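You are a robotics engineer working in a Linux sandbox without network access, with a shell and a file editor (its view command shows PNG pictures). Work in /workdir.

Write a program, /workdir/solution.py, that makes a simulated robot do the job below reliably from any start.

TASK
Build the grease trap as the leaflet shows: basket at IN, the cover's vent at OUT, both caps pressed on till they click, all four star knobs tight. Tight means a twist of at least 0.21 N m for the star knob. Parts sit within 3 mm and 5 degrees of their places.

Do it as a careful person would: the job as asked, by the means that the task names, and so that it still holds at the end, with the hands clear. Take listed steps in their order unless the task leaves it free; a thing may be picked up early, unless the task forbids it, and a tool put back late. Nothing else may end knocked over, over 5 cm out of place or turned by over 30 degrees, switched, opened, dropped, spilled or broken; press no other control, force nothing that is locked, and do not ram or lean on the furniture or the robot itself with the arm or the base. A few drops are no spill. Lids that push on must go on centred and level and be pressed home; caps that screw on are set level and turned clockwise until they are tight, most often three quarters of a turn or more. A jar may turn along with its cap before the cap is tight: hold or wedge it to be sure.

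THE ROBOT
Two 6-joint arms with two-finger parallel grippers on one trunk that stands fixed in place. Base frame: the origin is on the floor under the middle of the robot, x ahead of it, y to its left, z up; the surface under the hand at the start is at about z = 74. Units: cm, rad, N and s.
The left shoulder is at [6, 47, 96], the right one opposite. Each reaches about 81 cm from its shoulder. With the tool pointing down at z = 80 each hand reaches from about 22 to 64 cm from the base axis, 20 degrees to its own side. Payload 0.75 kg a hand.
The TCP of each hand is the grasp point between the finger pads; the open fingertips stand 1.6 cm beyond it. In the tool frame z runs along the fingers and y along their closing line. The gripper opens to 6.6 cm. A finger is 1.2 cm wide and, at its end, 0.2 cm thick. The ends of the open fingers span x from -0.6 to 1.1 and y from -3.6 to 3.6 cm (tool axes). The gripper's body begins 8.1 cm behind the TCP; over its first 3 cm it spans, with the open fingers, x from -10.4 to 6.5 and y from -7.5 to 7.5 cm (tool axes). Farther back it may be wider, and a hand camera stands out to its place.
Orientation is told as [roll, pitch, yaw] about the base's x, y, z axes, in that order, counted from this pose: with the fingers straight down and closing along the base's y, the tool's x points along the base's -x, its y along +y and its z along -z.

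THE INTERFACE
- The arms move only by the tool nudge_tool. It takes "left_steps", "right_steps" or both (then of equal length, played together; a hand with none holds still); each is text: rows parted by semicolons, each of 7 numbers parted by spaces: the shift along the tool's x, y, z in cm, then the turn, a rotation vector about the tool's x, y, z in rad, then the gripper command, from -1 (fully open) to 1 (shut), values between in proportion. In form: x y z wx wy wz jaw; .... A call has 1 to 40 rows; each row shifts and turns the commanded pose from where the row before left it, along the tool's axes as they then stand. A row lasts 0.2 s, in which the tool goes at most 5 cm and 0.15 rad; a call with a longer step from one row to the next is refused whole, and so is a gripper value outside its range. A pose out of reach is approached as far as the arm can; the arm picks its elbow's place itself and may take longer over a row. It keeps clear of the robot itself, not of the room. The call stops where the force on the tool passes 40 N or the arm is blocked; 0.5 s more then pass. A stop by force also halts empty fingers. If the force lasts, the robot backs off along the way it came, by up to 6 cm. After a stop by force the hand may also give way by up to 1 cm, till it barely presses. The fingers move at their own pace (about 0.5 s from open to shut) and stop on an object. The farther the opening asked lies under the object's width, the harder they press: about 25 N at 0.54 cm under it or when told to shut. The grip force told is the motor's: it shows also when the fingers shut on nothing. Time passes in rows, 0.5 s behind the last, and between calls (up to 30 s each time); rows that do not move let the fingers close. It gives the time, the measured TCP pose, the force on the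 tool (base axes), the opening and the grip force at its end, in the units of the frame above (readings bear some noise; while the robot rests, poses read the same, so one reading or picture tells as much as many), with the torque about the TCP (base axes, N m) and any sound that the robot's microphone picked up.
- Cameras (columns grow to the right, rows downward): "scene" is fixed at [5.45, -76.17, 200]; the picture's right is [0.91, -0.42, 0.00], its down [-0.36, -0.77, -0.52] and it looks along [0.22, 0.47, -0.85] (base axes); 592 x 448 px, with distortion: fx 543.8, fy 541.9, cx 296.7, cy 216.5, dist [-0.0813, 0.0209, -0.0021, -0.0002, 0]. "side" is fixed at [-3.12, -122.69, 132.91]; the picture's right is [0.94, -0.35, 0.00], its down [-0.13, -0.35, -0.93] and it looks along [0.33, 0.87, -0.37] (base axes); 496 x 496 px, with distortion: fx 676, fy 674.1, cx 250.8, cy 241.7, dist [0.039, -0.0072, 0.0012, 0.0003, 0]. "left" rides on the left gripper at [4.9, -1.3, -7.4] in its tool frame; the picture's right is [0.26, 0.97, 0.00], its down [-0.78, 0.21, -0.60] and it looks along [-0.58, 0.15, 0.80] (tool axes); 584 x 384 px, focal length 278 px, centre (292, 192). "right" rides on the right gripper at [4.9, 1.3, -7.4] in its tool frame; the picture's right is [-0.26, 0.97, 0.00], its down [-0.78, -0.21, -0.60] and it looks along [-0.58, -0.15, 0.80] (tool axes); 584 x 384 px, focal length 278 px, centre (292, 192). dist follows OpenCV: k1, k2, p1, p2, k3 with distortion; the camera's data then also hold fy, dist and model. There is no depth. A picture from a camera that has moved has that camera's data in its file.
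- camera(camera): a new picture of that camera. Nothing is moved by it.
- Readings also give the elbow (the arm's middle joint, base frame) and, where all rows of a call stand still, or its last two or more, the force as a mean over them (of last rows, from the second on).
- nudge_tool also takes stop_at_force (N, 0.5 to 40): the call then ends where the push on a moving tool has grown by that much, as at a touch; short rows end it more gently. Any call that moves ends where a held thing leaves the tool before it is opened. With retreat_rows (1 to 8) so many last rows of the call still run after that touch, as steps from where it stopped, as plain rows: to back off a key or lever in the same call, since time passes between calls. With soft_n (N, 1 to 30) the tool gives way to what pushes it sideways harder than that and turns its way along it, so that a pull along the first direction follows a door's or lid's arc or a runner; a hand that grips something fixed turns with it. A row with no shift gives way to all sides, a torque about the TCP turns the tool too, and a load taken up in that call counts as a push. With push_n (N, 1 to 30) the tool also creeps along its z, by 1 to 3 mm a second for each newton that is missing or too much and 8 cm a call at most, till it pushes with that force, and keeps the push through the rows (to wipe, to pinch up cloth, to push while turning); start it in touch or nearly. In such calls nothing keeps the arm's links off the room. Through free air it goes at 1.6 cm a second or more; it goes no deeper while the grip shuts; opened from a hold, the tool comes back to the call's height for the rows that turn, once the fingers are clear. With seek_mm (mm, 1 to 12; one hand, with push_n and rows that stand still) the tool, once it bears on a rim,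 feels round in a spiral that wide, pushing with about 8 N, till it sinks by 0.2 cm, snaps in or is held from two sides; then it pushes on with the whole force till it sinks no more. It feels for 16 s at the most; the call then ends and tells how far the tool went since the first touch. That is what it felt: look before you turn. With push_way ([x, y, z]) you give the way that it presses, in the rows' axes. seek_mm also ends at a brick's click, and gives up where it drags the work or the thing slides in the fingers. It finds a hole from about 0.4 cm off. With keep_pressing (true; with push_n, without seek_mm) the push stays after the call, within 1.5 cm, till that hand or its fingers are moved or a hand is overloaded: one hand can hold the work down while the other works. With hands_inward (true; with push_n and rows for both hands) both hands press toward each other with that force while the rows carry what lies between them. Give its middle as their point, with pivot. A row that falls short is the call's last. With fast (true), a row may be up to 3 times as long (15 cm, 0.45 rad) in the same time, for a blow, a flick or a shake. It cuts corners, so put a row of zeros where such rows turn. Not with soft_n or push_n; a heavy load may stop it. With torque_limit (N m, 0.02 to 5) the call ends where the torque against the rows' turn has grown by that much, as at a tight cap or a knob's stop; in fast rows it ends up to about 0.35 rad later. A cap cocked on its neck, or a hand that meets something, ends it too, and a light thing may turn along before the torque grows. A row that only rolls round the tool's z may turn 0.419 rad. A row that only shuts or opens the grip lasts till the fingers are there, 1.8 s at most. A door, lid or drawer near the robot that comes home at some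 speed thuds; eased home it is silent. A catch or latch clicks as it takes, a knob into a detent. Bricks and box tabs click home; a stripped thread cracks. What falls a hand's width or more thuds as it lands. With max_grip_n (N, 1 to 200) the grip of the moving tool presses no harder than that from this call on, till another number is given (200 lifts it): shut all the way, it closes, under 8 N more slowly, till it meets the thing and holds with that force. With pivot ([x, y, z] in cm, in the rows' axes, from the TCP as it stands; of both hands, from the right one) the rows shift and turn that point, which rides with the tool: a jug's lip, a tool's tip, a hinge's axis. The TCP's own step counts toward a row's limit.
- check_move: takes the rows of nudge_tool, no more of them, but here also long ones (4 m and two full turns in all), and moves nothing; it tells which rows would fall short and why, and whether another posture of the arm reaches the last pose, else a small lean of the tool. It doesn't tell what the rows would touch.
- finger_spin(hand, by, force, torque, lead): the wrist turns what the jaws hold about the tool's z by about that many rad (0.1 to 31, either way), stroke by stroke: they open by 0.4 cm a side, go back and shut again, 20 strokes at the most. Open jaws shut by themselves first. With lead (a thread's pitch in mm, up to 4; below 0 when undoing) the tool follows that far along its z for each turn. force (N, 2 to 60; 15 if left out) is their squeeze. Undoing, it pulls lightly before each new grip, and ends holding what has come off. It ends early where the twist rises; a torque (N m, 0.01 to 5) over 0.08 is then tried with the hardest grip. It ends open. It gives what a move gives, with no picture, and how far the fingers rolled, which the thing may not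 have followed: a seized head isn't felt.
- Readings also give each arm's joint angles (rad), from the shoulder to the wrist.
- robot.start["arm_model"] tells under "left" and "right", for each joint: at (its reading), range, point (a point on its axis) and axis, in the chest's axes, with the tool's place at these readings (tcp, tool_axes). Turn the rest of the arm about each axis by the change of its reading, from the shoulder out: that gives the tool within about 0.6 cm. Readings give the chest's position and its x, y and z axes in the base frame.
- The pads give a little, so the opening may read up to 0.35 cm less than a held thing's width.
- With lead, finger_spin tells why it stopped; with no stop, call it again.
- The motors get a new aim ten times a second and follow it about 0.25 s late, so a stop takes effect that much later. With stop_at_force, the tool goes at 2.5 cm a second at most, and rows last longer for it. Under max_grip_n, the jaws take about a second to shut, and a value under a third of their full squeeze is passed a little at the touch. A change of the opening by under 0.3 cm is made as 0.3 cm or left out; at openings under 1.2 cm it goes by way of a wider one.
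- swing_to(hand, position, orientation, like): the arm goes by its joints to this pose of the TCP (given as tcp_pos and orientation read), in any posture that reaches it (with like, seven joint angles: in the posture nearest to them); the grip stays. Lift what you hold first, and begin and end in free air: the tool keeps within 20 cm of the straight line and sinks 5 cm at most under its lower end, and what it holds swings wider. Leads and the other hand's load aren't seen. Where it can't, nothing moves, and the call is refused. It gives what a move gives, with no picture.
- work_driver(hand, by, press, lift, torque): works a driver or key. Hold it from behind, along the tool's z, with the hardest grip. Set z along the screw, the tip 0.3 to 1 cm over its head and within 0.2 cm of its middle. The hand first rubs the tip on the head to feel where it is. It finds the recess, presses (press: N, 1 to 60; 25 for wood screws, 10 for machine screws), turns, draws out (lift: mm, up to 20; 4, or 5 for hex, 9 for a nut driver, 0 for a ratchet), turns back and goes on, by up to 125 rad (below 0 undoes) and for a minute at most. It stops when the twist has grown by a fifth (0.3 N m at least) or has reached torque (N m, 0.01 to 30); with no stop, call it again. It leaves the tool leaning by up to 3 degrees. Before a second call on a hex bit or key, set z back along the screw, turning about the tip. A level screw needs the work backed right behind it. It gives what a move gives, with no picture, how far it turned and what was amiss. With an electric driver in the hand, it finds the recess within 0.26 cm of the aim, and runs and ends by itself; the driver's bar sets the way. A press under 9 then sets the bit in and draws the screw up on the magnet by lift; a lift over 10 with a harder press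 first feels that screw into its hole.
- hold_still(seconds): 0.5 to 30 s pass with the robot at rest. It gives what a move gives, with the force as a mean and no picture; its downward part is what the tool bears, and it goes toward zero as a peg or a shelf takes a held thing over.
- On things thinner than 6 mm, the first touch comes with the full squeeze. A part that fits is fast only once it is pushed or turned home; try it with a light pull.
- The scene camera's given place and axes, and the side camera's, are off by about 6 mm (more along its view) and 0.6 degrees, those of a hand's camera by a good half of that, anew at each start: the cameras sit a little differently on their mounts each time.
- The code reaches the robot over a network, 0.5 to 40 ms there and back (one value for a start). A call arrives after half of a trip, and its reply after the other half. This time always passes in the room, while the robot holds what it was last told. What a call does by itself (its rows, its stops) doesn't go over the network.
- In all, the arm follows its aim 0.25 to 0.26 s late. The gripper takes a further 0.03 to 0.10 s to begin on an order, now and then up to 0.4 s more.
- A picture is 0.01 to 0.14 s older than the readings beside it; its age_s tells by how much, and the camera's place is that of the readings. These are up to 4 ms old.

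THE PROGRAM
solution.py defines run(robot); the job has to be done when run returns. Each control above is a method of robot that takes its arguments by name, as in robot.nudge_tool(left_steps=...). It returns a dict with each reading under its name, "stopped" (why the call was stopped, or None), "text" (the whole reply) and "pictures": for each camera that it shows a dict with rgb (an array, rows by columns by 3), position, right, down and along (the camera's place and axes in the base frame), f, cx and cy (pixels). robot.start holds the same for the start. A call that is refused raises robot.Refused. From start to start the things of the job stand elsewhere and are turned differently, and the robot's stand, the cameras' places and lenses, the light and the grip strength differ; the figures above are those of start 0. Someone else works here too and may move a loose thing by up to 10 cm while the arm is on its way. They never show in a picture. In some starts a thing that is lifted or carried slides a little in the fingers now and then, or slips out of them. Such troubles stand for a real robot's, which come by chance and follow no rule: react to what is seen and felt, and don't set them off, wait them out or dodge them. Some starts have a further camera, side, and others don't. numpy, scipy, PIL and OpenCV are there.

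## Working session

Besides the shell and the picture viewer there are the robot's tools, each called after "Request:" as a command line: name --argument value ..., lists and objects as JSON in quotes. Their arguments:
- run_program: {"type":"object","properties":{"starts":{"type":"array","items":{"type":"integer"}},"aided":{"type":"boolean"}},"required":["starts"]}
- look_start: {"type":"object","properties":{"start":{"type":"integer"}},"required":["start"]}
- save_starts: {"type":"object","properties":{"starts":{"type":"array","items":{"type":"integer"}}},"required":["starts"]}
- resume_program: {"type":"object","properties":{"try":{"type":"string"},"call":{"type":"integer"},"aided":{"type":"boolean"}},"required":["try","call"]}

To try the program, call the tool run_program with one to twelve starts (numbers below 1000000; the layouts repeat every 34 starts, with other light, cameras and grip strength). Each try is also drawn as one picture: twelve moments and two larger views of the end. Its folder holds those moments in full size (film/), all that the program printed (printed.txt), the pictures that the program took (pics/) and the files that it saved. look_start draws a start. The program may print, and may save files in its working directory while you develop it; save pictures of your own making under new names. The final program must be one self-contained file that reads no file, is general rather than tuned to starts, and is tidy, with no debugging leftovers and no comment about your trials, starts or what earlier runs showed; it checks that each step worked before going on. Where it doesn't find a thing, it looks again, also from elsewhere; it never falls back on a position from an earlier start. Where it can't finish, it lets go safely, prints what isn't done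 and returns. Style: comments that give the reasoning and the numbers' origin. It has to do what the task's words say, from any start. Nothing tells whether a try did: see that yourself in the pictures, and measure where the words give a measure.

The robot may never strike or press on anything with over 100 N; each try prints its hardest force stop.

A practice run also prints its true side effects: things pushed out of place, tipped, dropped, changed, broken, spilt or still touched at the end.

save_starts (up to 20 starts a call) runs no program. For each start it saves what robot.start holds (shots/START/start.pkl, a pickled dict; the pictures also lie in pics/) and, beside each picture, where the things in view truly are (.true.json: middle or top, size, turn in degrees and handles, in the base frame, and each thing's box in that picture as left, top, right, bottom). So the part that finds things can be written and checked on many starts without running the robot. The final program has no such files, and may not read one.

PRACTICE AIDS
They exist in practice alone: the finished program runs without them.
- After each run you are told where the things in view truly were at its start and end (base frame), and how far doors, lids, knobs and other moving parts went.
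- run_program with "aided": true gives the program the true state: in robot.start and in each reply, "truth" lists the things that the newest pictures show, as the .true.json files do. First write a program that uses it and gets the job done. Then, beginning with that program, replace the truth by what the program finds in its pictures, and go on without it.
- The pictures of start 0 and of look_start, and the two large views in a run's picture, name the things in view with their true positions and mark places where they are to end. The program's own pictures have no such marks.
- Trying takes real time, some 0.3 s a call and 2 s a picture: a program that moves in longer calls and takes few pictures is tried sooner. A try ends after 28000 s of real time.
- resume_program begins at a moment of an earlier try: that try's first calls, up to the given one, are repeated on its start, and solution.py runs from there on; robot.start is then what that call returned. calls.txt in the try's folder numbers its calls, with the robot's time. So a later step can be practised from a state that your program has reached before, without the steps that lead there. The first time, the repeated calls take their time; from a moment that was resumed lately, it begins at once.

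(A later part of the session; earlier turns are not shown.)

```bash
cd /workdir; cat dev/md_knob.py dev/me_main.py dev/drv.py dev/dbg.py dev/rp.py; cat tmp/mk.py tmp/ed.py tmp/sm.py
```

```text
from mc_insert import *
# ======================================================================================
# Star knobs: about five turns of 1 mm each, in strokes as long as the arm's reach allows.
# ======================================================================================
LOBE = np.pi / 3
PITCH = 0.1
WIDE = 5.2                                      # opened so far, the fingers pass a cm outside the lobes
TIGHT = 0.33                                    # N m: half as much again as is asked, for what the reading may be off


def spanner(lean):
    """The tool in the knob's frame: across two flats, the fingertips level with the star's underside."""
    z = rot(Y * lean) @ -Z
    return frame(np.c_[np.cross(Y, z), Y, z], 0.7 * Z + 0.6 * abs(np.sin(lean)) * Z - 1.45 * z)


def twist(arm):
    """The torque against a clockwise turn of the hand, with the friction of its last joint."""
    return -np.dot(arm.reply[arm.name + "_torque"], arm.read[:3, 2])


class Screwer(Inserter):
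    def stroke_range(self, knob, axis):
        """The arm, the lean of its hand, and the turns about the axis (from, down to) through which it can go."""
        angles, best = np.arange(0, 4 * np.pi, 5 * DEG), (-np.inf,)
        for arm, lean in product(self.arms, np.arange(-30, 31, 5) * DEG):
            tools = np.array([axis @ turn(angle * Z) @ spanner(lean) for angle in angles])
            free = (arm.margin(tools) > 0.04) & (arm.margin(tools @ shift(-3 * Z)) > -0.1)
            free[free] = self.gaps(placed(hand_balls(WIDE), tools[free]), self.others(knob)).min(1, initial=3) > 0.1
            for first, last in np.flatnonzero(np.diff(np.r_[0, free, 0])).reshape(-1, 2):
                if (last - first) * 5 * DEG > 1.6 * LOBE:
                    worth = min(np.log((last - first) * 5 * DEG / LOBE), 1.7) - 4 * abs(lean) + 0.01 * arm.margin(tools[first])
                    best = max(best, (worth, arm, lean, angles[last - 1], angles[first]), key=lambda way: way[0])
        if len(best) == 1:
            raise Setback("neither hand can turn the knob there")
        return best[1:]

    def see_knob(self, arm, knob):
        """Follow the tank, which wanders a little with each stroke, and see how the knob stands on its stud."""
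        views, stud = [self.picture(arm)], knob.seat[:2, 3]
        self.register(views)
        fits = [fit(knob.shape, knob.pose @ turn(k * LOBE / 3 * Z), spread(0.15, 0.2, 0.5, 7), views, self.others(knob))
                for k in range(3)]
        found = max(filter(None, fits), key=lambda found: found.score, default=None)
        seen = found and inv(self.tank.pose) @ found.pose
        if not found or found.share < 0.27 or norm(seen[:2, 3] - stud) > 0.5:
            knob.seat = None
            raise Setback("the knob is not seen on its stud")
        knob.seat = flat(*stud, seen[2, 3], yaw_of(seen))
        self.set_tank(self.tank.pose @ shift(*(seen[:2, 3] - stud), 0))

    def screw(self, knob):
        """Turn a knob down till it is tight."""
        stud, bias, frictions = knob.seat[:2, 3], np.zeros(3), []

        def tool(angle):
            return shift(bias) @ self.tank.pose @ shift(*stud, RIM + LID + 0.2) @ turn(angle * Z) @ spanner(lean)

        def arc(a, b):
            """Going clockwise the hand presses with a few newtons, which keeps the thread engaged."""
            return arm.joints(np.array([shift(-0.3 * Z * (b < a)) @ tool(angle)
                                        for angle in np.linspace(a, b, int(abs(b - a) / 0.1) + 2)[1:]]))

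        def flats():
            """The hand's turn at which a stroke begins."""
            return first - (first - yaw_of(knob.seat)) % LOBE

        arm, lean, first, last = self.stroke_range(knob, self.tank.pose @ shift(*stud, RIM + LID + 0.2))
        self.make_way(arm, knob.middle)
        arm.jaw = WIDE
        self.go(arm, tool(flats()) @ shift(-3 * Z))
        self.see_knob(arm, knob)
        arm.move(tool(flats()) @ shift(-3 * Z), tool(flats()), pace=1.2)
        for _ in range(int(70 / (first - last - LOBE))):            # the thread is 40 rad long
            angle, before = flats(), knob.middle
            arm.settle(tool(angle), 0.15)
            arm.grip(0.0)
            if not 2.5 < arm.opening < 3.2:
                raise Setback("the fingers missed the knob")
            if arm.follow(arc(angle, last), pace=3.2, bound=True, torque_limit=0.15):
                frictions.append(twist(arm))
                now = last
            else:
                now = angle + 0.3 - (0.3 - yaw_of(inv(tool(angle) @ inv(spanner(lean))) @ arm.tool @ inv(spanner(lean)))
                                     ) % (2 * np.pi)
                # In free strokes the reading is all friction; what comes on top of that is the knob's. That
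                # grows by 0.01 N m a degree, so if 45 degrees more do not bring it, the stop had another cause.
                aim, over = TIGHT * np.cos(lean) + (np.median(frictions) if len(frictions) > 2 else 0.13), 0
                end = max(last, now - 45 * DEG)
                while now > end + 0.02 and over < 2:
                    arm.follow(arc(now, now - 0.06), pace=1.0, bound=True)
                    now, over = now - 0.06, over + 1 if twist(arm) > aim - 0.03 else 0
                if over == 2:
                    arm.grip(WIDE)
                    arm.move(arm.tool @ shift(-3 * Z), pace=1.5)
                    return self.see_knob(arm, knob)
            knob.seat = flat(*stud, knob.seat[2, 3] - PITCH * (angle - now) / (2 * np.pi), now)
            arm.grip(WIDE)
            arm.follow(arc(now, flats()), pace=3.2)
            self.see_knob(arm, knob)
            # Where the hand has drawn the knob, there its true middle is: aim the other way by as much.
            bias = np.clip(bias - 0.6 * (knob.middle - before) * [1, 1, 0], -0.35, 0.35)
        raise Setback("the knob does not get tight")
from md_knob import *
# ======================================================================================
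# The job.
# ======================================================================================
TRIES = 7


class Builder(Screwer):
    def __init__(self, robot):
        super().__init__(robot)
        self.done = 0                           # how many of the steps are done
        self.part = self.source = None          # the part of the step in hand, and where it was taken from

    def work(self, step):
        """Go on with a step from wherever it stands."""
        self.part = thing = self.part or self.choose(step)
        for _ in range(5):
            arm = next((arm for arm in self.arms if arm.held), None)
            if thing.seat is not None:
                if step.name == "star knob":
                    self.screw(thing)
                elif step.name.endswith("cap") and not thing.clicked:
                    self.press(thing)
                return self.absorb(thing)
            if arm:
                margins = [arm.margin(np.array([T, shift(step.clear * Z) @ T]) @ way @ inv(arm.hold)).min()
                           for T in self.tank.pose @ step.seats for way in step.turns]
                self.insert(arm, step, step.seats[np.argmax(np.reshape(margins, (len(step.seats), -1)).min(1))])
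                continue
            if self.source is not None:         # it has been in the hand, and may be anywhere
                self.locate(thing)
                if self.is_seated(thing, step):
                    continue
            goal = self.station_for(thing, step)
            if goal is not None:
                self.drag(goal)
            if goal is not None or self.source is None:
                self.locate(thing)
            arm, grasp, pose, final = self.plan(thing, step)
            self.take(arm, thing, grasp)
            self.source = thing.pose
            self.lift(arm)
            if final:
                self.insert(arm, step, min(step.seats, key=lambda seat: norm(self.tank.pose @ seat - pose)))
            else:
                self.set_down(arm, pose)
        raise Setback(f"the {thing.name} keeps being set down")

    def recover(self, put_back):
        """After a setback: get the hands free of the things, and see where the tank now is."""
        for arm in self.arms:
            if arm.held is self.tank or arm.held and not arm.still_holds():
                thing = arm.held
                self.release(arm)
                thing.pose = level(thing.pose, STAND)
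            elif arm.held:
                self.lift(arm)
                self.go(arm, shift(4 * Z) @ self.source @ inv(arm.hold))
                if put_back:
                    self.set_down(arm, self.source)
            elif self.room(arm, [arm.q])[0] < 1.0:
                self.release(arm)
        self.locate(self.tank)

    def build(self):
        for step in STEPS[self.done:]:
            for attempt in range(TRIES):
                try:
                    if attempt:
                        self.recover(put_back=attempt % 2 == 0)
                    self.work(step)
                    break
                except Setback as setback:
                    print(f"{step.name}: {setback}")
            else:
                raise Setback(f"{TRIES} tries were in vain")
            self.done, self.part, self.source = self.done + 1, None, None

    def withdraw(self):
        """Put back what is still in a hand, and take both hands clear."""
        for arm in self.arms:
            try:
                if arm.held:
                    self.recover(put_back=True)
                self.go(arm, PARKED)
            except Setback as setback:
                print(f"the {arm.name} arm stays where it is: {setback}")


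def run(robot):
    builder = Builder(robot)
    try:
        builder.look_round()
        builder.rate_stations()
        builder.build()
        print("The grease trap is built.")
    except Setback as setback:
        print(f"Given up: {setback}. Not done: {', '.join(step.name for step in STEPS[builder.done:])}.")
    builder.withdraw()
"""Development driver: tracing and checkpoints."""
from me_main import *
import dbg
from dbg import *
cv2.setNumThreads(1)
def short(r): return ' | '.join(l for l in r['text'].split('\n') if not l.startswith(('right_','left_','chest','left joints','right joints','clock')))
def setup(overlays=True):
    B=Builder
    import m8_world,mb_handle,mc_insert,md_knob,me_main
    record([m8_world,mb_handle,mc_insert,md_knob,me_main])
    trace(B)
    f=lambda p:None if p is None else '(%.1f,%.1f,%.0f)'%(p[0],p[1],p[2]/DEG)
    wrap_method(B,'work',before=lambda w,s:(log('=== WORK',w.done,s.name),save(w,f'step{w.done}')))
    wrap_method(B,'screw',before=lambda w,k:(log('=== SCREW'),save(w,f'screw{w.done}')),after=lambda r,w,k:log(' screwed',fmt(k.seat),tru(k)))
    wrap_method(B,'insert',before=lambda w,a,s,seat:(log(' insert',a.name,'lean',round(np.arccos(min(1,-(w.tank.pose@seat@inv(a.hold))[2,2]))/DEG)),save(w,f'insert{w.done}')))
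    wrap_method(B,'station_for',after=lambda r,w,t,s:log(' station',f(place_of(w.tank.pose)),'->',f(r)))
    wrap_method(B,'stroke_range',after=lambda r,w,k,a:log(' strokes',r[0].name,'lean',round(r[1]/DEG),'range',round((r[2]-r[3])/DEG)))
    wrap_method(B,'press',before=lambda w,c:log(' PRESS'))
    wrap_method(B,'see_knob',after=lambda r,w,a,k:log('   knob',fmt(k.seat),[(t['centre'],t['yaw']) for t in P[0].truth if t['name']=='star knob' and norm(k.middle-t['centre'])<2]))
    wrap_method(B,'set_down',before=lambda w,a,p:log(' set_down',fmt(p)))
    wrap_method(B,'recover',before=lambda w,put_back:log(' RECOVER',put_back))
    wrap_method(B,'watch',after=lambda r,w,*a:r or log(' NO WATCH'))
    wrap_method(B,'enter',before=lambda w,a,s,t,h:log('  before',fmt(inv(w.tank.pose@s.seat)@a.tool@a.hold)),after=lambda r,w,a,s,t,h:log('  enter',r,'height %.2f'%h(),fmt(inv(w.tank.pose@s.seat)@a.tool@a.hold),a.force))
    wrap_method(B,'is_inside',after=lambda r,w,*a:r or log('  NOT INSIDE'))
    wrap_method(B,'release',before=lambda w,a:a.held and log('  release',fmt(inv(w.tank.pose)@a.tool@a.hold),a.force,a.opening))
    wrap_method(B,'add',after=lambda r,w,n,p:log(' found',n,fmt(p),tru(w.things[-1])))
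    wrap_method(Arm,'push',before=lambda a,force,**k:log('  prepush',a.force),after=lambda r,a,force,**k:log('  push',force,k,a.clicked,short(a.reply)[:130]))
    c=B.confirm
    def confirm(w,t,s,seat,views):
        try: return c(w,t,s,seat,views)
        finally:
            r=P[0].fit; log('  confirm',t.seat is not None,r and f'{r.share:.2f} n{r.count} '+fmt(inv(w.tank.pose)@r.pose),tru(t),'| tank',fmt(w.tank.pose),tru(w.tank))
    B.confirm=confirm
    tw=md_knob.twist
    def twist(a): r=tw(a); log('   twist %.2f'%r,a.opening,'q6 %.2f'%a.q[5]); return r
    md_knob.twist=twist
def main(robot,run=None,call=0,until=99,overlays=True,hook=None,post=None):
    robot=start(robot,call); setup(overlays)
    try:
        if run:
            w=load(glob.glob(f'/workdir/runs/{run}*/ck_{call}.pkl')[0])
        else:
            w=Builder(robot); w.look_round(); log('offsets',w.left.offsets/DEG,w.right.offsets/DEG); w.rate_stations()
        if hook: hook(w)
        del STEPS[until:]
        w.build()
        if until>=14: w.withdraw(); log('DONE',P[0].clock); post and post(w)
        else: save(w,'end')
    except Exception: log(traceback.format_exc())
def knobtest(w):
    knob=w.pieces.pop(2); w.things.append(knob); w.set_tank(w.tank.pose)
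    w.tank.shape=w.tank.kind.shape=joined([(SHAPES['closed tank'],np.eye(4)),*((p.shape,p.seat) for p in w.pieces)],0.5)
    stud=knob.seat[:2,3]
    arm,lean,first,last=w.stroke_range(knob,w.tank.pose@shift(*stud,RIM+LID+0.2)); first-=min(1.0,max(0,first-last-2.5))
    tool=lambda a:w.tank.pose@shift(*stud,RIM+LID+0.2)@turn(a*Z)@spanner(lean)
    flats=lambda:first-(first-yaw_of(knob.seat))%LOBE
    tq=lambda:-np.dot(arm.reply[arm.name+'_torque'],arm.read[:3,2])
    arm.jaw=WIDE; w.go(arm,tool(flats())@shift(-3*Z)); w.see_knob(arm,knob)
    a=flats(); arm.move(tool(a+0.3)@shift(-3*Z),tool(a+0.3)); arm.move(tool(a),pace=1); log('free',tq()); arm.settle(tool(a)); arm.grip(0.0)
    for k in range(1,20):
        arm.follow(arm.joints(np.array([tool(a-0.05*k)])),pace=1.0,bound=True); t=tq(); arm.picture()
        kn=[x['yaw'] for x in P[0].truth if x['name']=='star knob' and norm(knob.middle-x['centre'])<2]; cv=[x['yaw'] for x in P[0].truth if x['name']=='grease trap cover']
        log('T %.0f %.2f'%(0.05*k/DEG,t),'q6 %.0f'%(arm.q[5]/DEG),arm.opening,kn,cv)
    arm.grip(WIDE); arm.move(arm.tool@shift(-3*Z)); w.see_knob(arm,knob)
"""Development helpers: call counting, checkpoints, logs."""
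import sys,os,pickle,time,traceback,glob
import m3_parts,m7_find,m4_vision
from m1_geom import *
np.set_printoptions(precision=2,suppress=True,linewidth=200)
T0=time.process_time()
class Proxy:
    def __init__(s,robot,n=0): s.__dict__.update(r=robot,n=n,truth={},clock=0,last=None,shots=0); open('first_call','w').write(str(n))
    def __getattr__(s,k):
        v=getattr(s.r,k)
        if k in('Refused','start'): return v
        def f(**kw):
            s.n+=1; r=v(**kw); s.clock=r.get('clock',s.clock); s.last=r
            if r.get('stopped'): log('   STOP',k,r['stopped'])
            for l in r.get('text','').splitlines():
                if l.startswith('heard'): log('   SOUND',l,r.get('heard'))
            th=r.get('truth'); s.shots+=k=='camera'
            if th and k=='camera':
                s.truth=th['things'] if isinstance(th,dict) else th
            return r
        return f
P=[None]
def log(*a): print(f'{P[0].n if P[0] else 0}',*a,flush=True)
def ids():
    d={id(v):('k',k) for k,v in m7_find.KINDS.items()}; d.update({id(v):('s',k) for k,v in m3_parts.SHAPES.items()}); return d
def save(obj,tag):
    D=ids()
    class Pk(pickle.Pickler):
        def persistent_id(s,o): return ('r',0) if o is P[0] else D.get(id(o))
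    Pk(open(f'ck_{P[0].n}.pkl','wb')).dump(obj); log('CK',tag,f'{P[0].clock:.0f}s cpu{time.process_time()-T0:.0f}')
def load(path):
    class Up(pickle.Unpickler):
        def persistent_load(s,p): return P[0] if p[0]=='r' else (m7_find.KINDS if p[0]=='k' else m3_parts.SHAPES)[p[1]]
    w=Up(open(path,'rb')).load()
    from copy import copy
    for t in w.things: t.__dict__.setdefault('misses',[]); t.__dict__.setdefault('clicked',False)
    for a in w.arms: a.__dict__.setdefault('clicked',False)
    if not hasattr(w,'pieces'):
        w.pieces=[]; w.tank.kind=copy(w.tank.kind)
        for t in list(w.things):
            if t.seat is not None: t.seat[2,3]=0.2 if t.seat[2,3]<1 else 6.2; w.absorb(t)
    if w.scene: w.scene.k=0
    return w
def fmt(T): return f'({T[0,3]:.2f} {T[1,3]:.2f} {T[2,3]:.2f} y{yaw_of(T)/DEG:.1f} t{tilt_of(T)/DEG:.1f})'
def stp(v): return '('+' '.join(f'{x:.2f}' for x in v[:3])+' | '+' '.join(f'{x/DEG:.1f}' for x in v[3:])+')'
NM={'tank':'grease trap tank','closed tank':'grease trap cover','basket':'strainer basket','cover':'grease trap cover','board':'lid board','rack':'trap parts board'}
def tru(thing):
    c=[t for t in P[0].truth if t['name']==NM.get(thing.name,thing.name)]
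    if not c: return 'truth?'
    m=apply(thing.pose,[0,0,14.83] if thing.name=='closed tank' else m3_parts.SHAPES[thing.name].middle)
    t=min(c,key=lambda t:norm(m-t['centre']))
    return f"E{np.round(m-t['centre'],2)} Y{t['yaw']:.0f} T{t['tilt']}"
VIEWS=[]
def keep(view,things,tag):
    """Save an overlay picture."""
    from show import overlay
    os.makedirs('ov',exist_ok=True)
    cv2.imwrite(f'ov/{P[0].n:04d}_{len(VIEWS):03d}_{tag}.jpg',overlay(view,things,2,tag=f'{P[0].n} {tag}'),[1,88]); VIEWS.append(0)
def wrap_method(cls,name,before=None,after=None):
    f=getattr(cls,name)
    def g(self,*a,**k):
        if before: before(self,*a,**k)
        r=f(self,*a,**k)
        if after: after(r,self,*a,**k)
        return r
    setattr(cls,name,g)
def start(robot,n=0):
    sys.stdout=open('out.txt','w',buffering=1); P[0]=Proxy(robot,n); return P[0]
FITS=[]
def record(mods):
    """Keep every fit's inputs, for replay offline."""
    import m4_vision
    V=m4_vision.View; init=V.__init__; names={id(v):k for k,v in m3_parts.SHAPES.items()}
    def vi(s,*a,**k): init(s,*a,**k); s.k=P[0].shots
    V.__init__=vi
    out=open('fits.pkl','wb')
    def fit(shape,T,cov,views,others=(),**k):
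        r=m4_vision.fit(shape,T,cov,views,others,**k)
        for s in [shape]+[s for s,_ in others]:
            if id(s) not in names: names[id(s)]='tank%d'%len(names); FITS.append(s); pickle.dump(dict(new=names[id(s)],shape=s),out)
        if 1:
            pickle.dump(dict(n=P[0].n,by=sys._getframe(1).f_code.co_name,name=names[id(shape)],T=T,cov=cov,k=k,views=[(v.k,v.pose,cv2.imencode('.png',v.free.astype(np.uint8))[1]) for v in views],others=[(names.get(id(s)),p) for s,p in others],res=r and (r.pose,r.share,r.count),truth=P[0].truth),out); out.flush()
        P[0].__dict__['fit']=r
        return r
    for m in mods: m.fit=fit
def trace(cls):
    """Log the main methods."""
    wrap_method(cls,'recognise',after=lambda r,w,t,views,hint:log(' rec',t.name,r,fmt(t.pose),tru(t)))
    wrap_method(cls,'take',before=lambda w,a,t,g:log(' take',a.name,t.name,g),after=lambda r,w,a,t,g:log('  took',a.opening,'lean',round(np.arccos(min(1,-a.tool[2,2]))/DEG),tru(t)))
    wrap_method(cls,'fit_held',after=lambda r,w,a,views:log('  held',f'{r.share:.2f} n{r.count}',fmt(inv(w.tank.pose)@a.held.pose),'hold',a.hold[:3,3],tru(a.held),'| tank',tru(w.tank)))
"""Replay of recorded fits."""
import glob,json,pickle,os,time
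from me_main import *
from show import overlay,sheet
from dbg import fmt,stp,NM
np.set_printoptions(precision=2,suppress=True,linewidth=200)
class Run:
    def __init__(s,run):
        s.d=glob.glob(f'/workdir/runs/{run}*')[0]; s.fits=[]; f=open(s.d+'/fits.pkl','rb')
        try:
            while 1:
                d=pickle.load(f)
                if 'new' in d: SHAPES[d['new']]=d['shape']
                else: s.fits.append(SimpleNamespace(**d))
        except EOFError: pass
        s.pics=sorted((p for p in glob.glob(s.d+'/pics/*.png') if not os.path.basename(p).startswith('000_')),key=lambda p:int(os.path.basename(p).split('_')[0]))
        if not os.path.exists(s.d+'/first_call') or int(open(s.d+'/first_call').read()): s.pics=s.pics[1:] if len(s.pics)>max(v[0] for f in s.fits for v in f.views) else s.pics
    def view(s,k,pose,free):
        p=s.pics[k-1]; d=json.load(open(p[:-4]+'.json')); d['rgb']=cv2.imread(p)[:,:,::-1]
        v=View(d,pose); v.free=cv2.imdecode(free,0)>0; v.arm=SimpleNamespace(calibrated=True); return v
    def get(s,f): return SHAPES[f.name],f.T,f.cov,[s.view(*v) for v in f.views],[(SHAPES[n],p) for n,p in f.others if n]
def true_pose(f):
    t=[t for t in f.truth if t['name']==NM.get(f.name,f.name)]; m=apply(f.res[0] if f.res else f.T,SHAPES[f.name].middle)
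    return min(t,key=lambda t:norm(m-t['centre'])) if t else None
if __name__=='__main__':
    # rp.py run scale cols call[.index][:crop]...   (no call: list)
    import sys; R=Run(sys.argv[1]); ims=[]
    for a in sys.argv[4:]:
        a,*crop=a.split(':'); n,*k=a.split('.'); F=[f for f in R.fits if f.n==int(n)]
        for j,f in enumerate(F): print(n,j,f.by,f.name,len(f.views),f.res and (fmt(f.res[0]),round(f.res[1],2),f.res[2]))
        f=F[int(k[0]) if k else -1]; sh,T,cov,views,others=R.get(f)
        for v in views:
            im=overlay(v,[(sh,f.res[0] if f.res else T)],float(sys.argv[2]),crop and list(map(int,crop[0].split(','))),tag=a,others=others); ims.append(im)
    if os.path.exists('/workdir/tmp/a.png'): os.remove('/workdir/tmp/a.png')
    sheet(ims,int(sys.argv[3]))
import sys
# usage: mk.py "args of main"
open('/workdir/solution.py','w').write(f'''import os
os.environ['OMP_NUM_THREADS']=os.environ['OPENBLAS_NUM_THREADS']='1'
import sys; sys.path.insert(0,'/workdir/dev')
from drv import *
def run(robot):
    main(robot,{sys.argv[1] if len(sys.argv)>1 else ''})
''')
def sub(path,*pairs):
    p='/workdir/dev/'+path; s=open(p).read()
    for a,b in zip(pairs[::2],pairs[1::2]):
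        assert s.count(a)==1,(path,s.count(a),a[:80])
        s=s.replace(a,b)
    open(p,'w').write(s)
def cut(path,a,b,new):
    """Replace from the start of a up to (not including) b; b=None: to the end."""
    p='/workdir/dev/'+path; s=open(p).read()
    assert s.count(a)==1,(path,s.count(a),a); i=s.index(a); j=len(s) if b is None else s.index(b,i+1)
    open(p,'w').write(s[:i]+new+s[j:])
"""Short summary of runs: sm.py prefix"""
import sys,glob,re
for d in sorted(glob.glob(f'/workdir/runs/{sys.argv[1]}*')):
    try: L=open(d+'/out.txt').read().split('\n')
    except FileNotFoundError: continue
    print('#####',d.split('/')[-1]); step=None; n=''
    for l in L:
        m=re.match(r'(\d+) (.*)',l)
        if m: n,t=m.groups()
        else: t=l
        if not l.strip(): continue
        if t.startswith('=== WORK'): step=t.split()[2]
        if not m and not l.startswith('  ') or re.search(r'STOP(?!.*(torque grew|it sank))|SOUND(?!.*snap)|enter False|NOT INSIDE|confirm False|PRESS|set_down|NO WATCH|DONE|rec .* False| -> \(',t) or re.search(r'strokes \w+ lean -?[1-9]',t):
            print(f'[{step}] {n}',t.strip()[:int(sys.argv[2]) if len(sys.argv)>2 else 110])
```

```bash
cd /workdir; ls runs | tail -8; python tmp/sm.py 029 | head -150
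```

```text
025_start29
026_start29
027_start29
028_start29
029_start0
029_start1
029_start12
029_start16
##### 029_start0
[0] 50 station (42.3,-2.4,-127) -> (33.0,-3.5,90)
[5] 293 STOP nudge_tool stopped in row 6 (right hand): the force on the tool changed by as much as was asked; the comm
[5] 294 STOP nudge_tool stopped in row 8 (right hand): the force on the tool passed its limit at 46 N (the readings ar
[5] 295 inlet pipe: the inlet pipe sticks 4.0 cm over its seat
[5] 301 inlet pipe: the inlet pipe is not seen in the fingers
[5] 304 set_down (35.70 -26.17 76.04 y-90.2 t0.2)
[5] 304 inlet pipe: the inlet pipe is not seen in the fingers
[5] 312 inlet pipe: the inlet pipe is not seen in the fingers
[5] 315 set_down (35.70 -26.17 76.04 y-90.2 t0.2)
[5] 315 inlet pipe: the inlet pipe is not seen in the fingers
[5] 323 inlet pipe: the inlet pipe is not seen in the fingers
[5] 326 set_down (35.70 -26.17 76.04 y-90.2 t0.2)
[5] 326 inlet pipe: the inlet pipe is not seen in the fingers
[5] 328 m1_geom.Setback: 7 tries were in vain
##### 029_start1
[0] 50 station (49.8,-3.8,-2) -> (45.0,-2.0,-30)
[1] 131 NOT INSIDE
[6] 276 station (44.9,-1.8,-32) -> (40.5,1.0,-90)
[6] 309 set_down (59.72 -42.40 76.38 y-162.3 t58.0)
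[9] 432 enter False height 0.91 (0.43 0.11 0.91 y-4.0 t0.7) [-2.9  4.1  7.7]
[9] 440 enter False height 0.89 (0.34 0.22 0.89 y-4.6 t1.3) [-3.1  4.2  6.2]
[9] 449 enter False height 0.92 (0.33 0.25 0.92 y-4.4 t0.7) [-2.8  4.2  7.1]
[9] 456 enter False height 0.89 (0.50 0.10 0.90 y-4.9 t1.1) [-3.9  5.5  6.9]
[9] 456 star knob: the star knob does not go in
[9] 476 enter False height 0.98 (0.24 0.15 0.98 y115.5 t1.0) [ 2.7 -4.5  3.9]
[9] 485 enter False height 1.00 (0.20 0.19 1.00 y116.0 t1.1) [ 3.1 -6.1  3.5]
[9] 494 enter False height 1.01 (0.15 0.19 1.01 y115.2 t0.9) [ 2.4 -3.3  4.4]
[9] 503 enter False height 0.97 (0.06 0.11 0.97 y115.6 t0.9) [ 2.1 -2.3  3. ]
[9] 503 star knob: the star knob does not go in
[9] 506 set_down (47.31 41.38 74.95 y-1.6 t0.1)
[9] 538 enter False height 0.91 (0.36 0.14 0.91 y55.6 t0.9) [ 1.3 -2.1 13.1]
[9] 547 enter False height 0.94 (0.24 0.08 0.94 y56.0 t0.8) [-1.4  2.1 11. ]
[9] 556 enter False height 0.95 (0.31 0.03 0.95 y55.6 t0.8) [ 0.6 -1.  13.9]
[9] 564 enter False height 0.98 (0.34 0.11 0.98 y55.6 t1.1) [ 0.   0.1 12. ]
[9] 564 star knob: the star knob does not go in
[9] 583 enter False height 0.97 (0.27 0.09 0.97 y175.8 t1.0) [ 2.7 -3.7  2.9]
[9] 590 enter False height 1.00 (0.24 0.08 1.00 y175.5 t0.9) [ 2.2 -3.1  5.8]
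[9] 596 enter False height 0.95 (0.23 0.05 0.95 y175.4 t1.3) [ 1.9 -2.8  5. ]
[9] 604 enter False height 1.03 (0.32 0.15 1.03 y175.4 t1.2) [ 2.1 -4.3  4.3]
[9] 604 star knob: the star knob does not go in
[9] 607 set_down (47.53 41.41 74.92 y58.0 t0.1)
[10] 731 enter False height 1.03 (0.36 0.18 1.03 y85.2 t1.2) [ 0.7 -1.8  5. ]
[11] 813 star knob: no grasp reaches the star knob and its place
[11] 817 star knob: no grasp reaches the star knob and its place
[11] 821 star knob: no grasp reaches the star knob and its place
[11] 825 star knob: no grasp reaches the star knob and its place
[11] 829 star knob: no grasp reaches the star knob and its place
[11] 833 star knob: no grasp reaches the star knob and its place
[11] 837 star knob: no grasp reaches the star knob and its place
[11] 837 m1_geom.Setback: 7 tries were in vain
##### 029_start12
[0] 50 station (54.9,-8.1,-92) -> (49.5,-6.5,-40)
[7] 309 station (49.5,-6.8,-40) -> (43.5,-6.5,90)
[8] 378 station (44.3,-6.6,88) -> (51.0,-5.0,-30)
[9] 454 enter False height 0.95 (0.14 -0.18 0.95 y-34.3 t1.1) [  4.5 -10.2   1.2]
[9] 462 enter False height 0.90 (0.06 -0.10 0.90 y-34.2 t0.7) [ 1.  -3.1  0. ]
[11] 667 station (51.8,-5.1,-32) -> (48.0,-6.5,120)
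[11] 758 strokes left lean -15 range 105
[11] 861 star knob: the fingers missed the knob
[11] 870 strokes left lean -25 range 105
[11] 981 star knob: the fingers missed the knob
[11] 990 strokes left lean -30 range 105
[11] 1050 STOP nudge_tool stopped in row 7 (left hand): the held thing left the tool; the commanded pose is now the meas
[11] 1054 star knob: the tank is no longer where it was
[11] 1064 star knob: neither hand can turn the knob there
[11] 1068 star knob: neither hand can turn the knob there
[11] 1072 star knob: neither hand can turn the knob there
[11] 1076 star knob: neither hand can turn the knob there
[11] 1076 m1_geom.Setback: 7 tries were in vain
##### 029_start16
[0] 50 station (45.2,5.2,-86) -> (39.0,2.5,-10)
[2] 166 enter False height 12.41 (0.65 0.42 12.42 y0.0 t1.9) [ 0.8 -1.1 13. ]
[3] 212 NOT INSIDE
[4] 258 enter False height 12.23 (0.00 0.62 12.23 y-0.4 t2.0) [2.7 3.6 9.8]
[6] 336 outlet tee: the outlet tee sticks 3.5 cm over its seat
[6] 344 outlet tee: as it is held, the outlet tee does not reach its place
[6] 346 set_down (29.28 -34.77 75.57 y92.1 t57.4)
[6] 349 outlet tee: no free way for the right arm
[9] 476 enter False height 0.87 (-0.01 -0.07 0.87 y55.7 t0.6) [-5.2 10.2  1.5]
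[9] 485 enter False height 0.95 (0.01 -0.14 0.95 y55.7 t0.8) [-3.5  3.8  0.7]
[9] 494 enter False height 0.88 (-0.06 -0.21 0.88 y55.4 t0.6) [-2.6  4.7  2.5]
[9] 503 enter False height 0.86 (-0.03 -0.30 0.86 y55.5 t0.7) [-5.   9.3  2.2]
[9] 503 star knob: the star knob does not go in
[9] 524 enter False height 0.91 (0.09 -0.20 0.91 y55.7 t0.8) [-3.1  3.8  3.2]
[9] 532 enter False height 0.86 (0.18 -0.28 0.86 y55.3 t1.4) [ 2.4 -5.7  5.3]
[9] 538 enter False height 0.86 (0.02 -0.26 0.86 y56.1 t0.7) [ 2.4 -4.8  7.6]
[9] 545 enter False height 0.88 (-0.08 -0.27 0.88 y55.7 t0.8) [-3.7  6.4  2.3]
[9] 545 star knob: the star knob does not go in
[9] 548 set_down (29.73 44.27 74.75 y22.1 t0.1)
[9] 572 star knob: the star knob is not seen in the fingers
[9] 583 star knob: the star knob is not seen in the fingers
[9] 586 set_down (29.86 43.83 74.78 y22.5 t0.1)
[9] 586 star knob: the star knob is not seen in the fingers
[9] 594 star knob: the star knob is not seen in the fingers
[9] 597 set_down (29.86 43.83 74.78 y22.5 t0.1)
[9] 597 star knob: the star knob is not seen in the fingers
[9] 599 m1_geom.Setback: 7 tries were in vain
```

```bash
cd /workdir; awk '$1>=462 && $1<=600' runs/029_start16/out.txt | cut -c1-200 | head -90
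```

```text
462  insert left lean 8
462 CK insert9 920s cpu94
463   held 0.62 n92 (-14.85 40.06 2.72 y29.1 t0.9) hold [0.12 0.03 1.88] E[0.49 0.28 0.08] Y-37 T0 | tank E[0.38 0.16 0.1 ] Y-6 T0
468   held 0.49 n133 (-10.34 -8.90 14.19 y89.5 t1.7) hold [ 0.02 -0.07  2.27] E[ 0.38 -0.    0.03] Y23 T2 | tank E[0.36 0.01 0.06] Y-6 T0
471   held 0.52 n140 (-9.57 -8.56 14.74 y90.8 t0.4) hold [ 0.04 -0.06  2.33] E[ 0.32  0.06 -0.08] Y25 T2 | tank E[0.37 0.01 0.01] Y-6 T0
475   before (0.05 0.03 1.51 y89.9 t0.2)
476   enter False height 0.87 (-0.01 -0.07 0.87 y55.7 t0.6) [-5.2 10.2  1.5]
480   held 0.53 n136 (-9.78 -8.76 14.79 y90.5 t0.6) hold [ 0.03 -0.06  2.3 ] E[ 0.38  0.07 -0.  ] Y24 T1 | tank E[0.37 0.   0.02] Y-6 T0
484   before (0.01 -0.04 1.57 y90.1 t0.2)
485   enter False height 0.95 (0.01 -0.14 0.95 y55.7 t0.8) [-3.5  3.8  0.7]
489   held 0.53 n136 (-9.98 -8.71 14.43 y90.0 t0.3) hold [ 0.03 -0.07  2.3 ] E[ 0.38  0.05 -0.06] Y24 T1 | tank E[0.37 0.   0.01] Y-6 T0
493   before (-0.08 0.09 1.27 y89.8 t0.2)
494   enter False height 0.88 (-0.06 -0.21 0.88 y55.4 t0.6) [-2.6  4.7  2.5]
498   held 0.56 n139 (-10.02 -8.75 14.37 y90.1 t0.2) hold [ 0.   -0.05  2.31] E[ 0.37  0.01 -0.02] Y24 T1 | tank E[ 0.39 -0.    0.02] Y-6 T0
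502   before (-0.02 0.03 1.45 y90.0 t0.1)
503   enter False height 0.86 (-0.03 -0.30 0.86 y55.5 t0.7) [-5.   9.3  2.2]
504  RECOVER False
510  rec closed tank True (39.71 3.04 74.10 y-6.6 t0.4) E[ 0.52  0.26 -0.07] Y-6 T0
510 === WORK 9 star knob
510 CK step9 1013s cpu97
510  insert left lean 6
510 CK insert9 1013s cpu97
511   held 0.63 n93 (-14.56 39.22 5.07 y29.4 t0.7) hold [0.13 0.04 1.91] E[0.52 0.29 0.1 ] Y-37 T1 | tank E[ 0.52  0.26 -0.07] Y-6 T0
516   held 0.55 n137 (-10.05 -8.82 14.21 y89.4 t1.6) hold [ 0.02 -0.04  2.32] E[ 0.42  0.07 -0.01] Y23 T1 | tank E[0.43 0.   0.01] Y-6 T0
519   held 0.55 n145 (-9.82 -8.64 14.45 y89.9 t0.3) hold [ 0.01 -0.03  2.3 ] E[ 0.41  0.03 -0.07] Y24 T2 | tank E[0.44 0.01 0.  ] Y-6 T0
523   before (0.10 0.02 1.50 y90.1 t0.1)
524   enter False height 0.91 (0.09 -0.20 0.91 y55.7 t0.8) [-3.1  3.8  3.2]
528   held 0.56 n144 (-10.10 -9.00 14.54 y89.9 t0.4) hold [ 0.03 -0.01  2.32] E[ 0.37  0.12 -0.05] Y24 T2 | tank E[ 0.43 -0.    0.04] Y-6 T0
531   before (0.06 -0.05 1.38 y89.7 t0.4)
532   enter False height 0.86 (0.18 -0.28 0.86 y55.3 t1.4) [ 2.4 -5.7  5.3]
536   held 0.52 n144 (-9.93 -8.89 14.75 y89.8 t0.1) hold [ 0.03 -0.02  2.31] E[ 0.45  0.13 -0.04] Y24 T1 | tank E[0.43 0.02 0.05] Y-6 T0
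537   before (-0.02 -0.02 1.42 y90.4 t0.1)
538   enter False height 0.86 (0.02 -0.26 0.86 y56.1 t0.7) [ 2.4 -4.8  7.6]
542   held 0.53 n140 (-9.97 -8.83 14.48 y89.7 t0.2) hold [ 0.03 -0.02  2.29] E[ 0.43  0.08 -0.01] Y24 T1 | tank E[0.44 0.01 0.05] Y-6 T0
544   before (-0.04 -0.03 1.34 y89.9 t0.1)
545   enter False height 0.88 (-0.08 -0.27 0.88 y55.7 t0.8) [-3.7  6.4  2.3]
546  RECOVER True
548  set_down (29.73 44.27 74.75 y22.1 t0.1)
550   held 0.66 n83 (-14.91 40.28 3.40 y37.0 t2.6) hold [0.15 0.01 1.9 ] E[0.43 0.28 0.09] Y-29 T2 | tank E[0.44 0.01 0.05] Y-6 T0
551   release (-14.34 39.86 0.37 y28.5 t1.0) [-3.3  1.1 22.8] 2.7
558  rec closed tank True (39.71 2.95 74.28 y-6.7 t0.4) E[0.52 0.15 0.11] Y-6 T0
558 === WORK 9 star knob
558 CK step9 1114s cpu99
562  rec star knob True (29.86 43.96 74.70 y22.8 t0.0) E[ 0.46  0.06 -0.1 ] Y-37 T0
562  station (39.7,3.0,-7) -> None
562  take left star knob 191
570   took 2.86 lean 8 E[ 0.46 -0.07 -0.02] Y-37 T0
571  insert left lean 7
571 CK insert9 1142s cpu103
572   held 0.52 n93 (-14.72 39.26 2.28 y29.4 t0.5) hold [0.34 0.04 1.88] E[ 0.38 -0.14  0.03] Y-36 T3 | tank E[0.52 0.15 0.11] Y-6 T0
577  RECOVER False
583  rec closed tank True (39.60 3.03 74.14 y-6.6 t0.3) E[ 0.37  0.25 -0.03] Y-6 T0
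583 === WORK 9 star knob
583 CK step9 1171s cpu104
583  insert left lean 7
583 CK insert9 1171s cpu104
584  RECOVER True
586  set_down (29.86 43.83 74.78 y22.5 t0.1)
588  RECOVER False
594  rec closed tank True (39.66 3.09 74.15 y-6.6 t0.3) E[ 0.42  0.25 -0.02] Y-6 T0
594 === WORK 9 star knob
594 CK step9 1184s cpu104
594  insert left lean 7
594 CK insert9 1184s cpu104
595  RECOVER True
597  set_down (29.86 43.83 74.78 y22.5 t0.1)
599 Traceback (most recent call last):
```

```bash
cd /workdir; for s in 1 12; do echo == $s; grep -n -B2 -A0 "enter " runs/029_start$s/out.txt | awk -F'[:-]' '{print}' | grep -v '^--' | awk '{n=$1; sub(/^[0-9]+[:-]/,"",n); if (n+0>420) print}' | cut -c1-190 | grep -E "enter|held" | tail -46; done
```

```text
== 1
191-427   held 0.52 n119 (-10.13 -8.80 14.64 y30.2 t0.4) hold [-0.01 -0.08  2.1 ] E[ 0.02 -0.22  0.14] Y122 T0 | tank E[ 0.04 -0.27  0.13] Y-88 T0
193:432   enter False height 0.91 (0.43 0.11 0.91 y-4.0 t0.7) [-2.9  4.1  7.7]
194-436   held 0.54 n119 (-10.10 -8.90 14.62 y30.2 t0.6) hold [-0.03 -0.07  2.14] E[ 0.02 -0.18  0.01] Y122 T0 | tank E[ 0.06 -0.27  0.12] Y-88 T0
196:440   enter False height 0.89 (0.34 0.22 0.89 y-4.6 t1.3) [-3.1  4.2  6.2]
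197-444   held 0.51 n114 (-9.97 -9.03 14.73 y30.2 t0.1) hold [-0.04  0.01  2.14] E[ 0.14 -0.22  0.01] Y122 T1 | tank E[ 0.08 -0.3   0.08] Y-88 T0
199:449   enter False height 0.92 (0.33 0.25 0.92 y-4.4 t0.7) [-2.8  4.2  7.1]
200-453   held 0.51 n112 (-10.15 -9.02 14.76 y30.0 t1.0) hold [ 0.01 -0.01  2.12] E[ 0.08 -0.16  0.06] Y122 T1 | tank E[ 0.04 -0.28  0.12] Y-88 T0
202:456   enter False height 0.89 (0.50 0.10 0.90 y-4.9 t1.1) [-3.9  5.5  6.9]
212-472   held 0.48 n111 (-10.22 -8.77 14.58 y150.1 t0.2) hold [-0.01  0.17  2.34] E[ 0.06 -0.27  0.1 ] Y-118 T1 | tank E[ 0.06 -0.29  0.03] Y-88 T0
214:476   enter False height 0.98 (0.24 0.15 0.98 y115.5 t1.0) [ 2.7 -4.5  3.9]
215-480   held 0.46 n109 (-9.94 -8.79 14.58 y149.9 t0.2) hold [-0.02  0.16  2.31] E[ 0.03 -0.27  0.13] Y-118 T1 | tank E[ 0.04 -0.3   0.04] Y-88 T0
217:485   enter False height 1.00 (0.20 0.19 1.00 y116.0 t1.1) [ 3.1 -6.1  3.5]
218-489   held 0.46 n109 (-10.08 -8.85 14.36 y149.3 t0.6) hold [0.12 0.38 2.19] E[-0.18 -0.3   0.23] Y-118 T1 | tank E[-0.12 -0.29  0.14] Y-88 T0
220:494   enter False height 1.01 (0.15 0.19 1.01 y115.2 t0.9) [ 2.4 -3.3  4.4]
221-498   held 0.46 n109 (-10.02 -8.86 14.41 y150.4 t0.7) hold [0.15 0.38 2.2 ] E[-0.23 -0.29  0.25] Y-117 T1 | tank E[-0.15 -0.31  0.13] Y-88 T0
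223:503   enter False height 0.97 (0.06 0.11 0.97 y115.6 t0.9) [ 2.1 -2.3  3. ]
240-535   held 0.50 n115 (-9.98 -8.84 14.64 y90.1 t0.3) hold [ 0.02 -0.02  2.27] E[ 0.12 -0.21  0.13] Y123 T0 | tank E[ 0.11 -0.27  0.11] Y-88 T0
242:538   enter False height 0.91 (0.36 0.14 0.91 y55.6 t0.9) [ 1.3 -2.1 13.1]
243-542   held 0.51 n112 (-10.11 -8.77 14.82 y90.7 t0.3) hold [ 0.04 -0.03  2.24] E[ 0.08 -0.19  0.11] Y123 T0 | tank E[ 0.11 -0.27  0.1 ] Y-88 T0
245:547   enter False height 0.94 (0.24 0.08 0.94 y56.0 t0.8) [-1.4  2.1 11. ]
246-551   held 0.52 n110 (-10.01 -8.80 14.70 y89.9 t0.1) hold [ 0.04 -0.01  2.23] E[ 0.05 -0.19  0.1 ] Y123 T0 | tank E[ 0.1  -0.27  0.11] Y-88 T0
248:556   enter False height 0.95 (0.31 0.03 0.95 y55.6 t0.8) [ 0.6 -1.  13.9]
249-560   held 0.49 n114 (-10.08 -8.73 14.86 y90.6 t0.7) hold [ 0.03 -0.06  2.22] E[-0.   -0.2   0.13] Y123 T0 | tank E[ 0.09 -0.27  0.09] Y-88 T0
251:564   enter False height 0.98 (0.34 0.11 0.98 y55.6 t1.1) [ 0.   0.1 12. ]
261-580   held 0.46 n110 (-10.02 -8.72 14.68 y-149.6 t0.8) hold [0.02 0.13 2.39] E[ 0.1  -0.31  0.11] Y-117 T2 | tank E[ 0.08 -0.31  0.03] Y-88 T0
263:583   enter False height 0.97 (0.27 0.09 0.97 y175.8 t1.0) [ 2.7 -3.7  2.9]
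264-587   held 0.46 n113 (-10.06 -8.74 14.59 y-149.8 t0.5) hold [-0.02  0.16  2.39] E[ 0.11 -0.25  0.12] Y-118 T2 | tank E[ 0.08 -0.29  0.02] Y-88 T0
266:590   enter False height 1.00 (0.24 0.08 1.00 y175.5 t0.9) [ 2.2 -3.1  5.8]
267-594   held 0.47 n112 (-10.00 -8.81 14.48 y-150.0 t0.8) hold [-0.02  0.16  2.41] E[ 0.12 -0.21  0.1 ] Y-118 T2 | tank E[ 0.06 -0.28  0.03] Y-88 T0
269:596   enter False height 0.95 (0.23 0.05 0.95 y175.4 t1.3) [ 1.9 -2.8  5. ]
270-600   held 0.46 n107 (-10.10 -8.92 14.58 y-149.4 t1.3) hold [-0.    0.16  2.35] E[ 0.12 -0.23  0.1 ] Y-118 T2 | tank E[ 0.05 -0.31  0.03] Y-88 T0
272:604   enter False height 1.03 (0.32 0.15 1.03 y175.4 t1.2) [ 2.1 -4.3  4.3]
289-635   held 0.52 n138 (-10.13 -8.71 14.67 y90.6 t1.1) hold [ 0.16 -0.03  2.55] E[ 0.07 -0.18  0.14] Y123 T1 | tank E[ 0.09 -0.22  0.11] Y-88 T0
291:640   enter True height 0.58 (-0.08 -0.01 0.58 y56.1 t0.4) [-2.2  3.1  8.5]
332-726   held 0.52 n133 (-10.00 8.88 14.77 y120.4 t0.7) hold [ 0.15 -0.    2.44] E[ 0.09 -0.38  0.13] Y-148 T0 | tank E[ 0.07 -0.29  0.01] Y-88 T0
334:731   enter False height 1.03 (0.36 0.18 1.03 y85.2 t1.2) [ 0.7 -1.8  5. ]
335-735   held 0.49 n140 (-10.08 8.96 14.59 y120.3 t0.6) hold [0.13 0.01 2.5 ] E[ 0.09 -0.36  0.03] Y-148 T2 | tank E[ 0.07 -0.25 -0.  ] Y-88 T0
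337:740   enter True height 0.69 (0.09 0.10 0.69 y86.1 t0.6) [-9.6  5.9  3.4]
== 12
175-421   held 0.76 n439 (-0.00 -0.05 14.69 y-0.1 t0.5) hold [2.46 0.11 2.18] E[-0.26 -0.3   0.14] Y-28 T0 | tank E[-0.21 -0.29  0.13] Y-28 T0
177:422   enter True height 0.13 (-0.04 0.01 0.13 y0.2 t0.2) [ 1.9 -1.8  0.3]
190-449   held 0.58 n173 (-9.83 -8.58 14.56 y-0.2 t0.1) hold [ 0.61 -0.02  2.1 ] E[-0.29 -0.4   0.04] Y32 T1 | tank E[-0.28 -0.35  0.21] Y-28 T0
192:454   enter False height 0.95 (0.14 -0.18 0.95 y-34.3 t1.1) [  4.5 -10.2   1.2]
193-458   held 0.56 n176 (-9.95 -8.80 14.58 y0.2 t0.3) hold [ 0.61 -0.02  2.11] E[-0.31 -0.33  0.08] Y33 T1 | tank E[-0.28 -0.35  0.23] Y-28 T0
195:462   enter False height 0.90 (0.06 -0.10 0.90 y-34.2 t0.7) [ 1.  -3.1  0. ]
196-466   held 0.56 n175 (-9.83 -8.72 14.83 y0.3 t0.6) hold [ 0.62 -0.02  2.08] E[-0.36 -0.34  0.14] Y33 T1 | tank E[-0.27 -0.36  0.22] Y-28 T0
198:469   enter True height 0.59 (0.05 0.02 0.59 y-34.4 t0.3) [ 3.1 -6.5  1.5]
234-564   held 0.55 n134 (-9.89 9.07 14.57 y0.1 t0.5) hold [-0.04  0.02  2.19] E[-0.19 -0.41  0.07] Y151 T1 | tank E[-0.24 -0.38  0.16] Y-29 T0
236:569   enter True height 0.58 (0.10 0.03 0.58 y-34.5 t0.2) [-7.7  5.8  0.9]
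302-749   held 0.54 n129 (10.15 -9.28 14.69 y30.2 t0.4) hold [ 0.35 -0.    2.15] E[-0.29 -0.32  0.16] Y-91 T1 | tank E[-0.27 -0.31  0.2 ] Y120 T0
304:754   enter True height 0.62 (-0.02 0.05 0.62 y-4.0 t0.4) [-9.7  7.   3.4]
```

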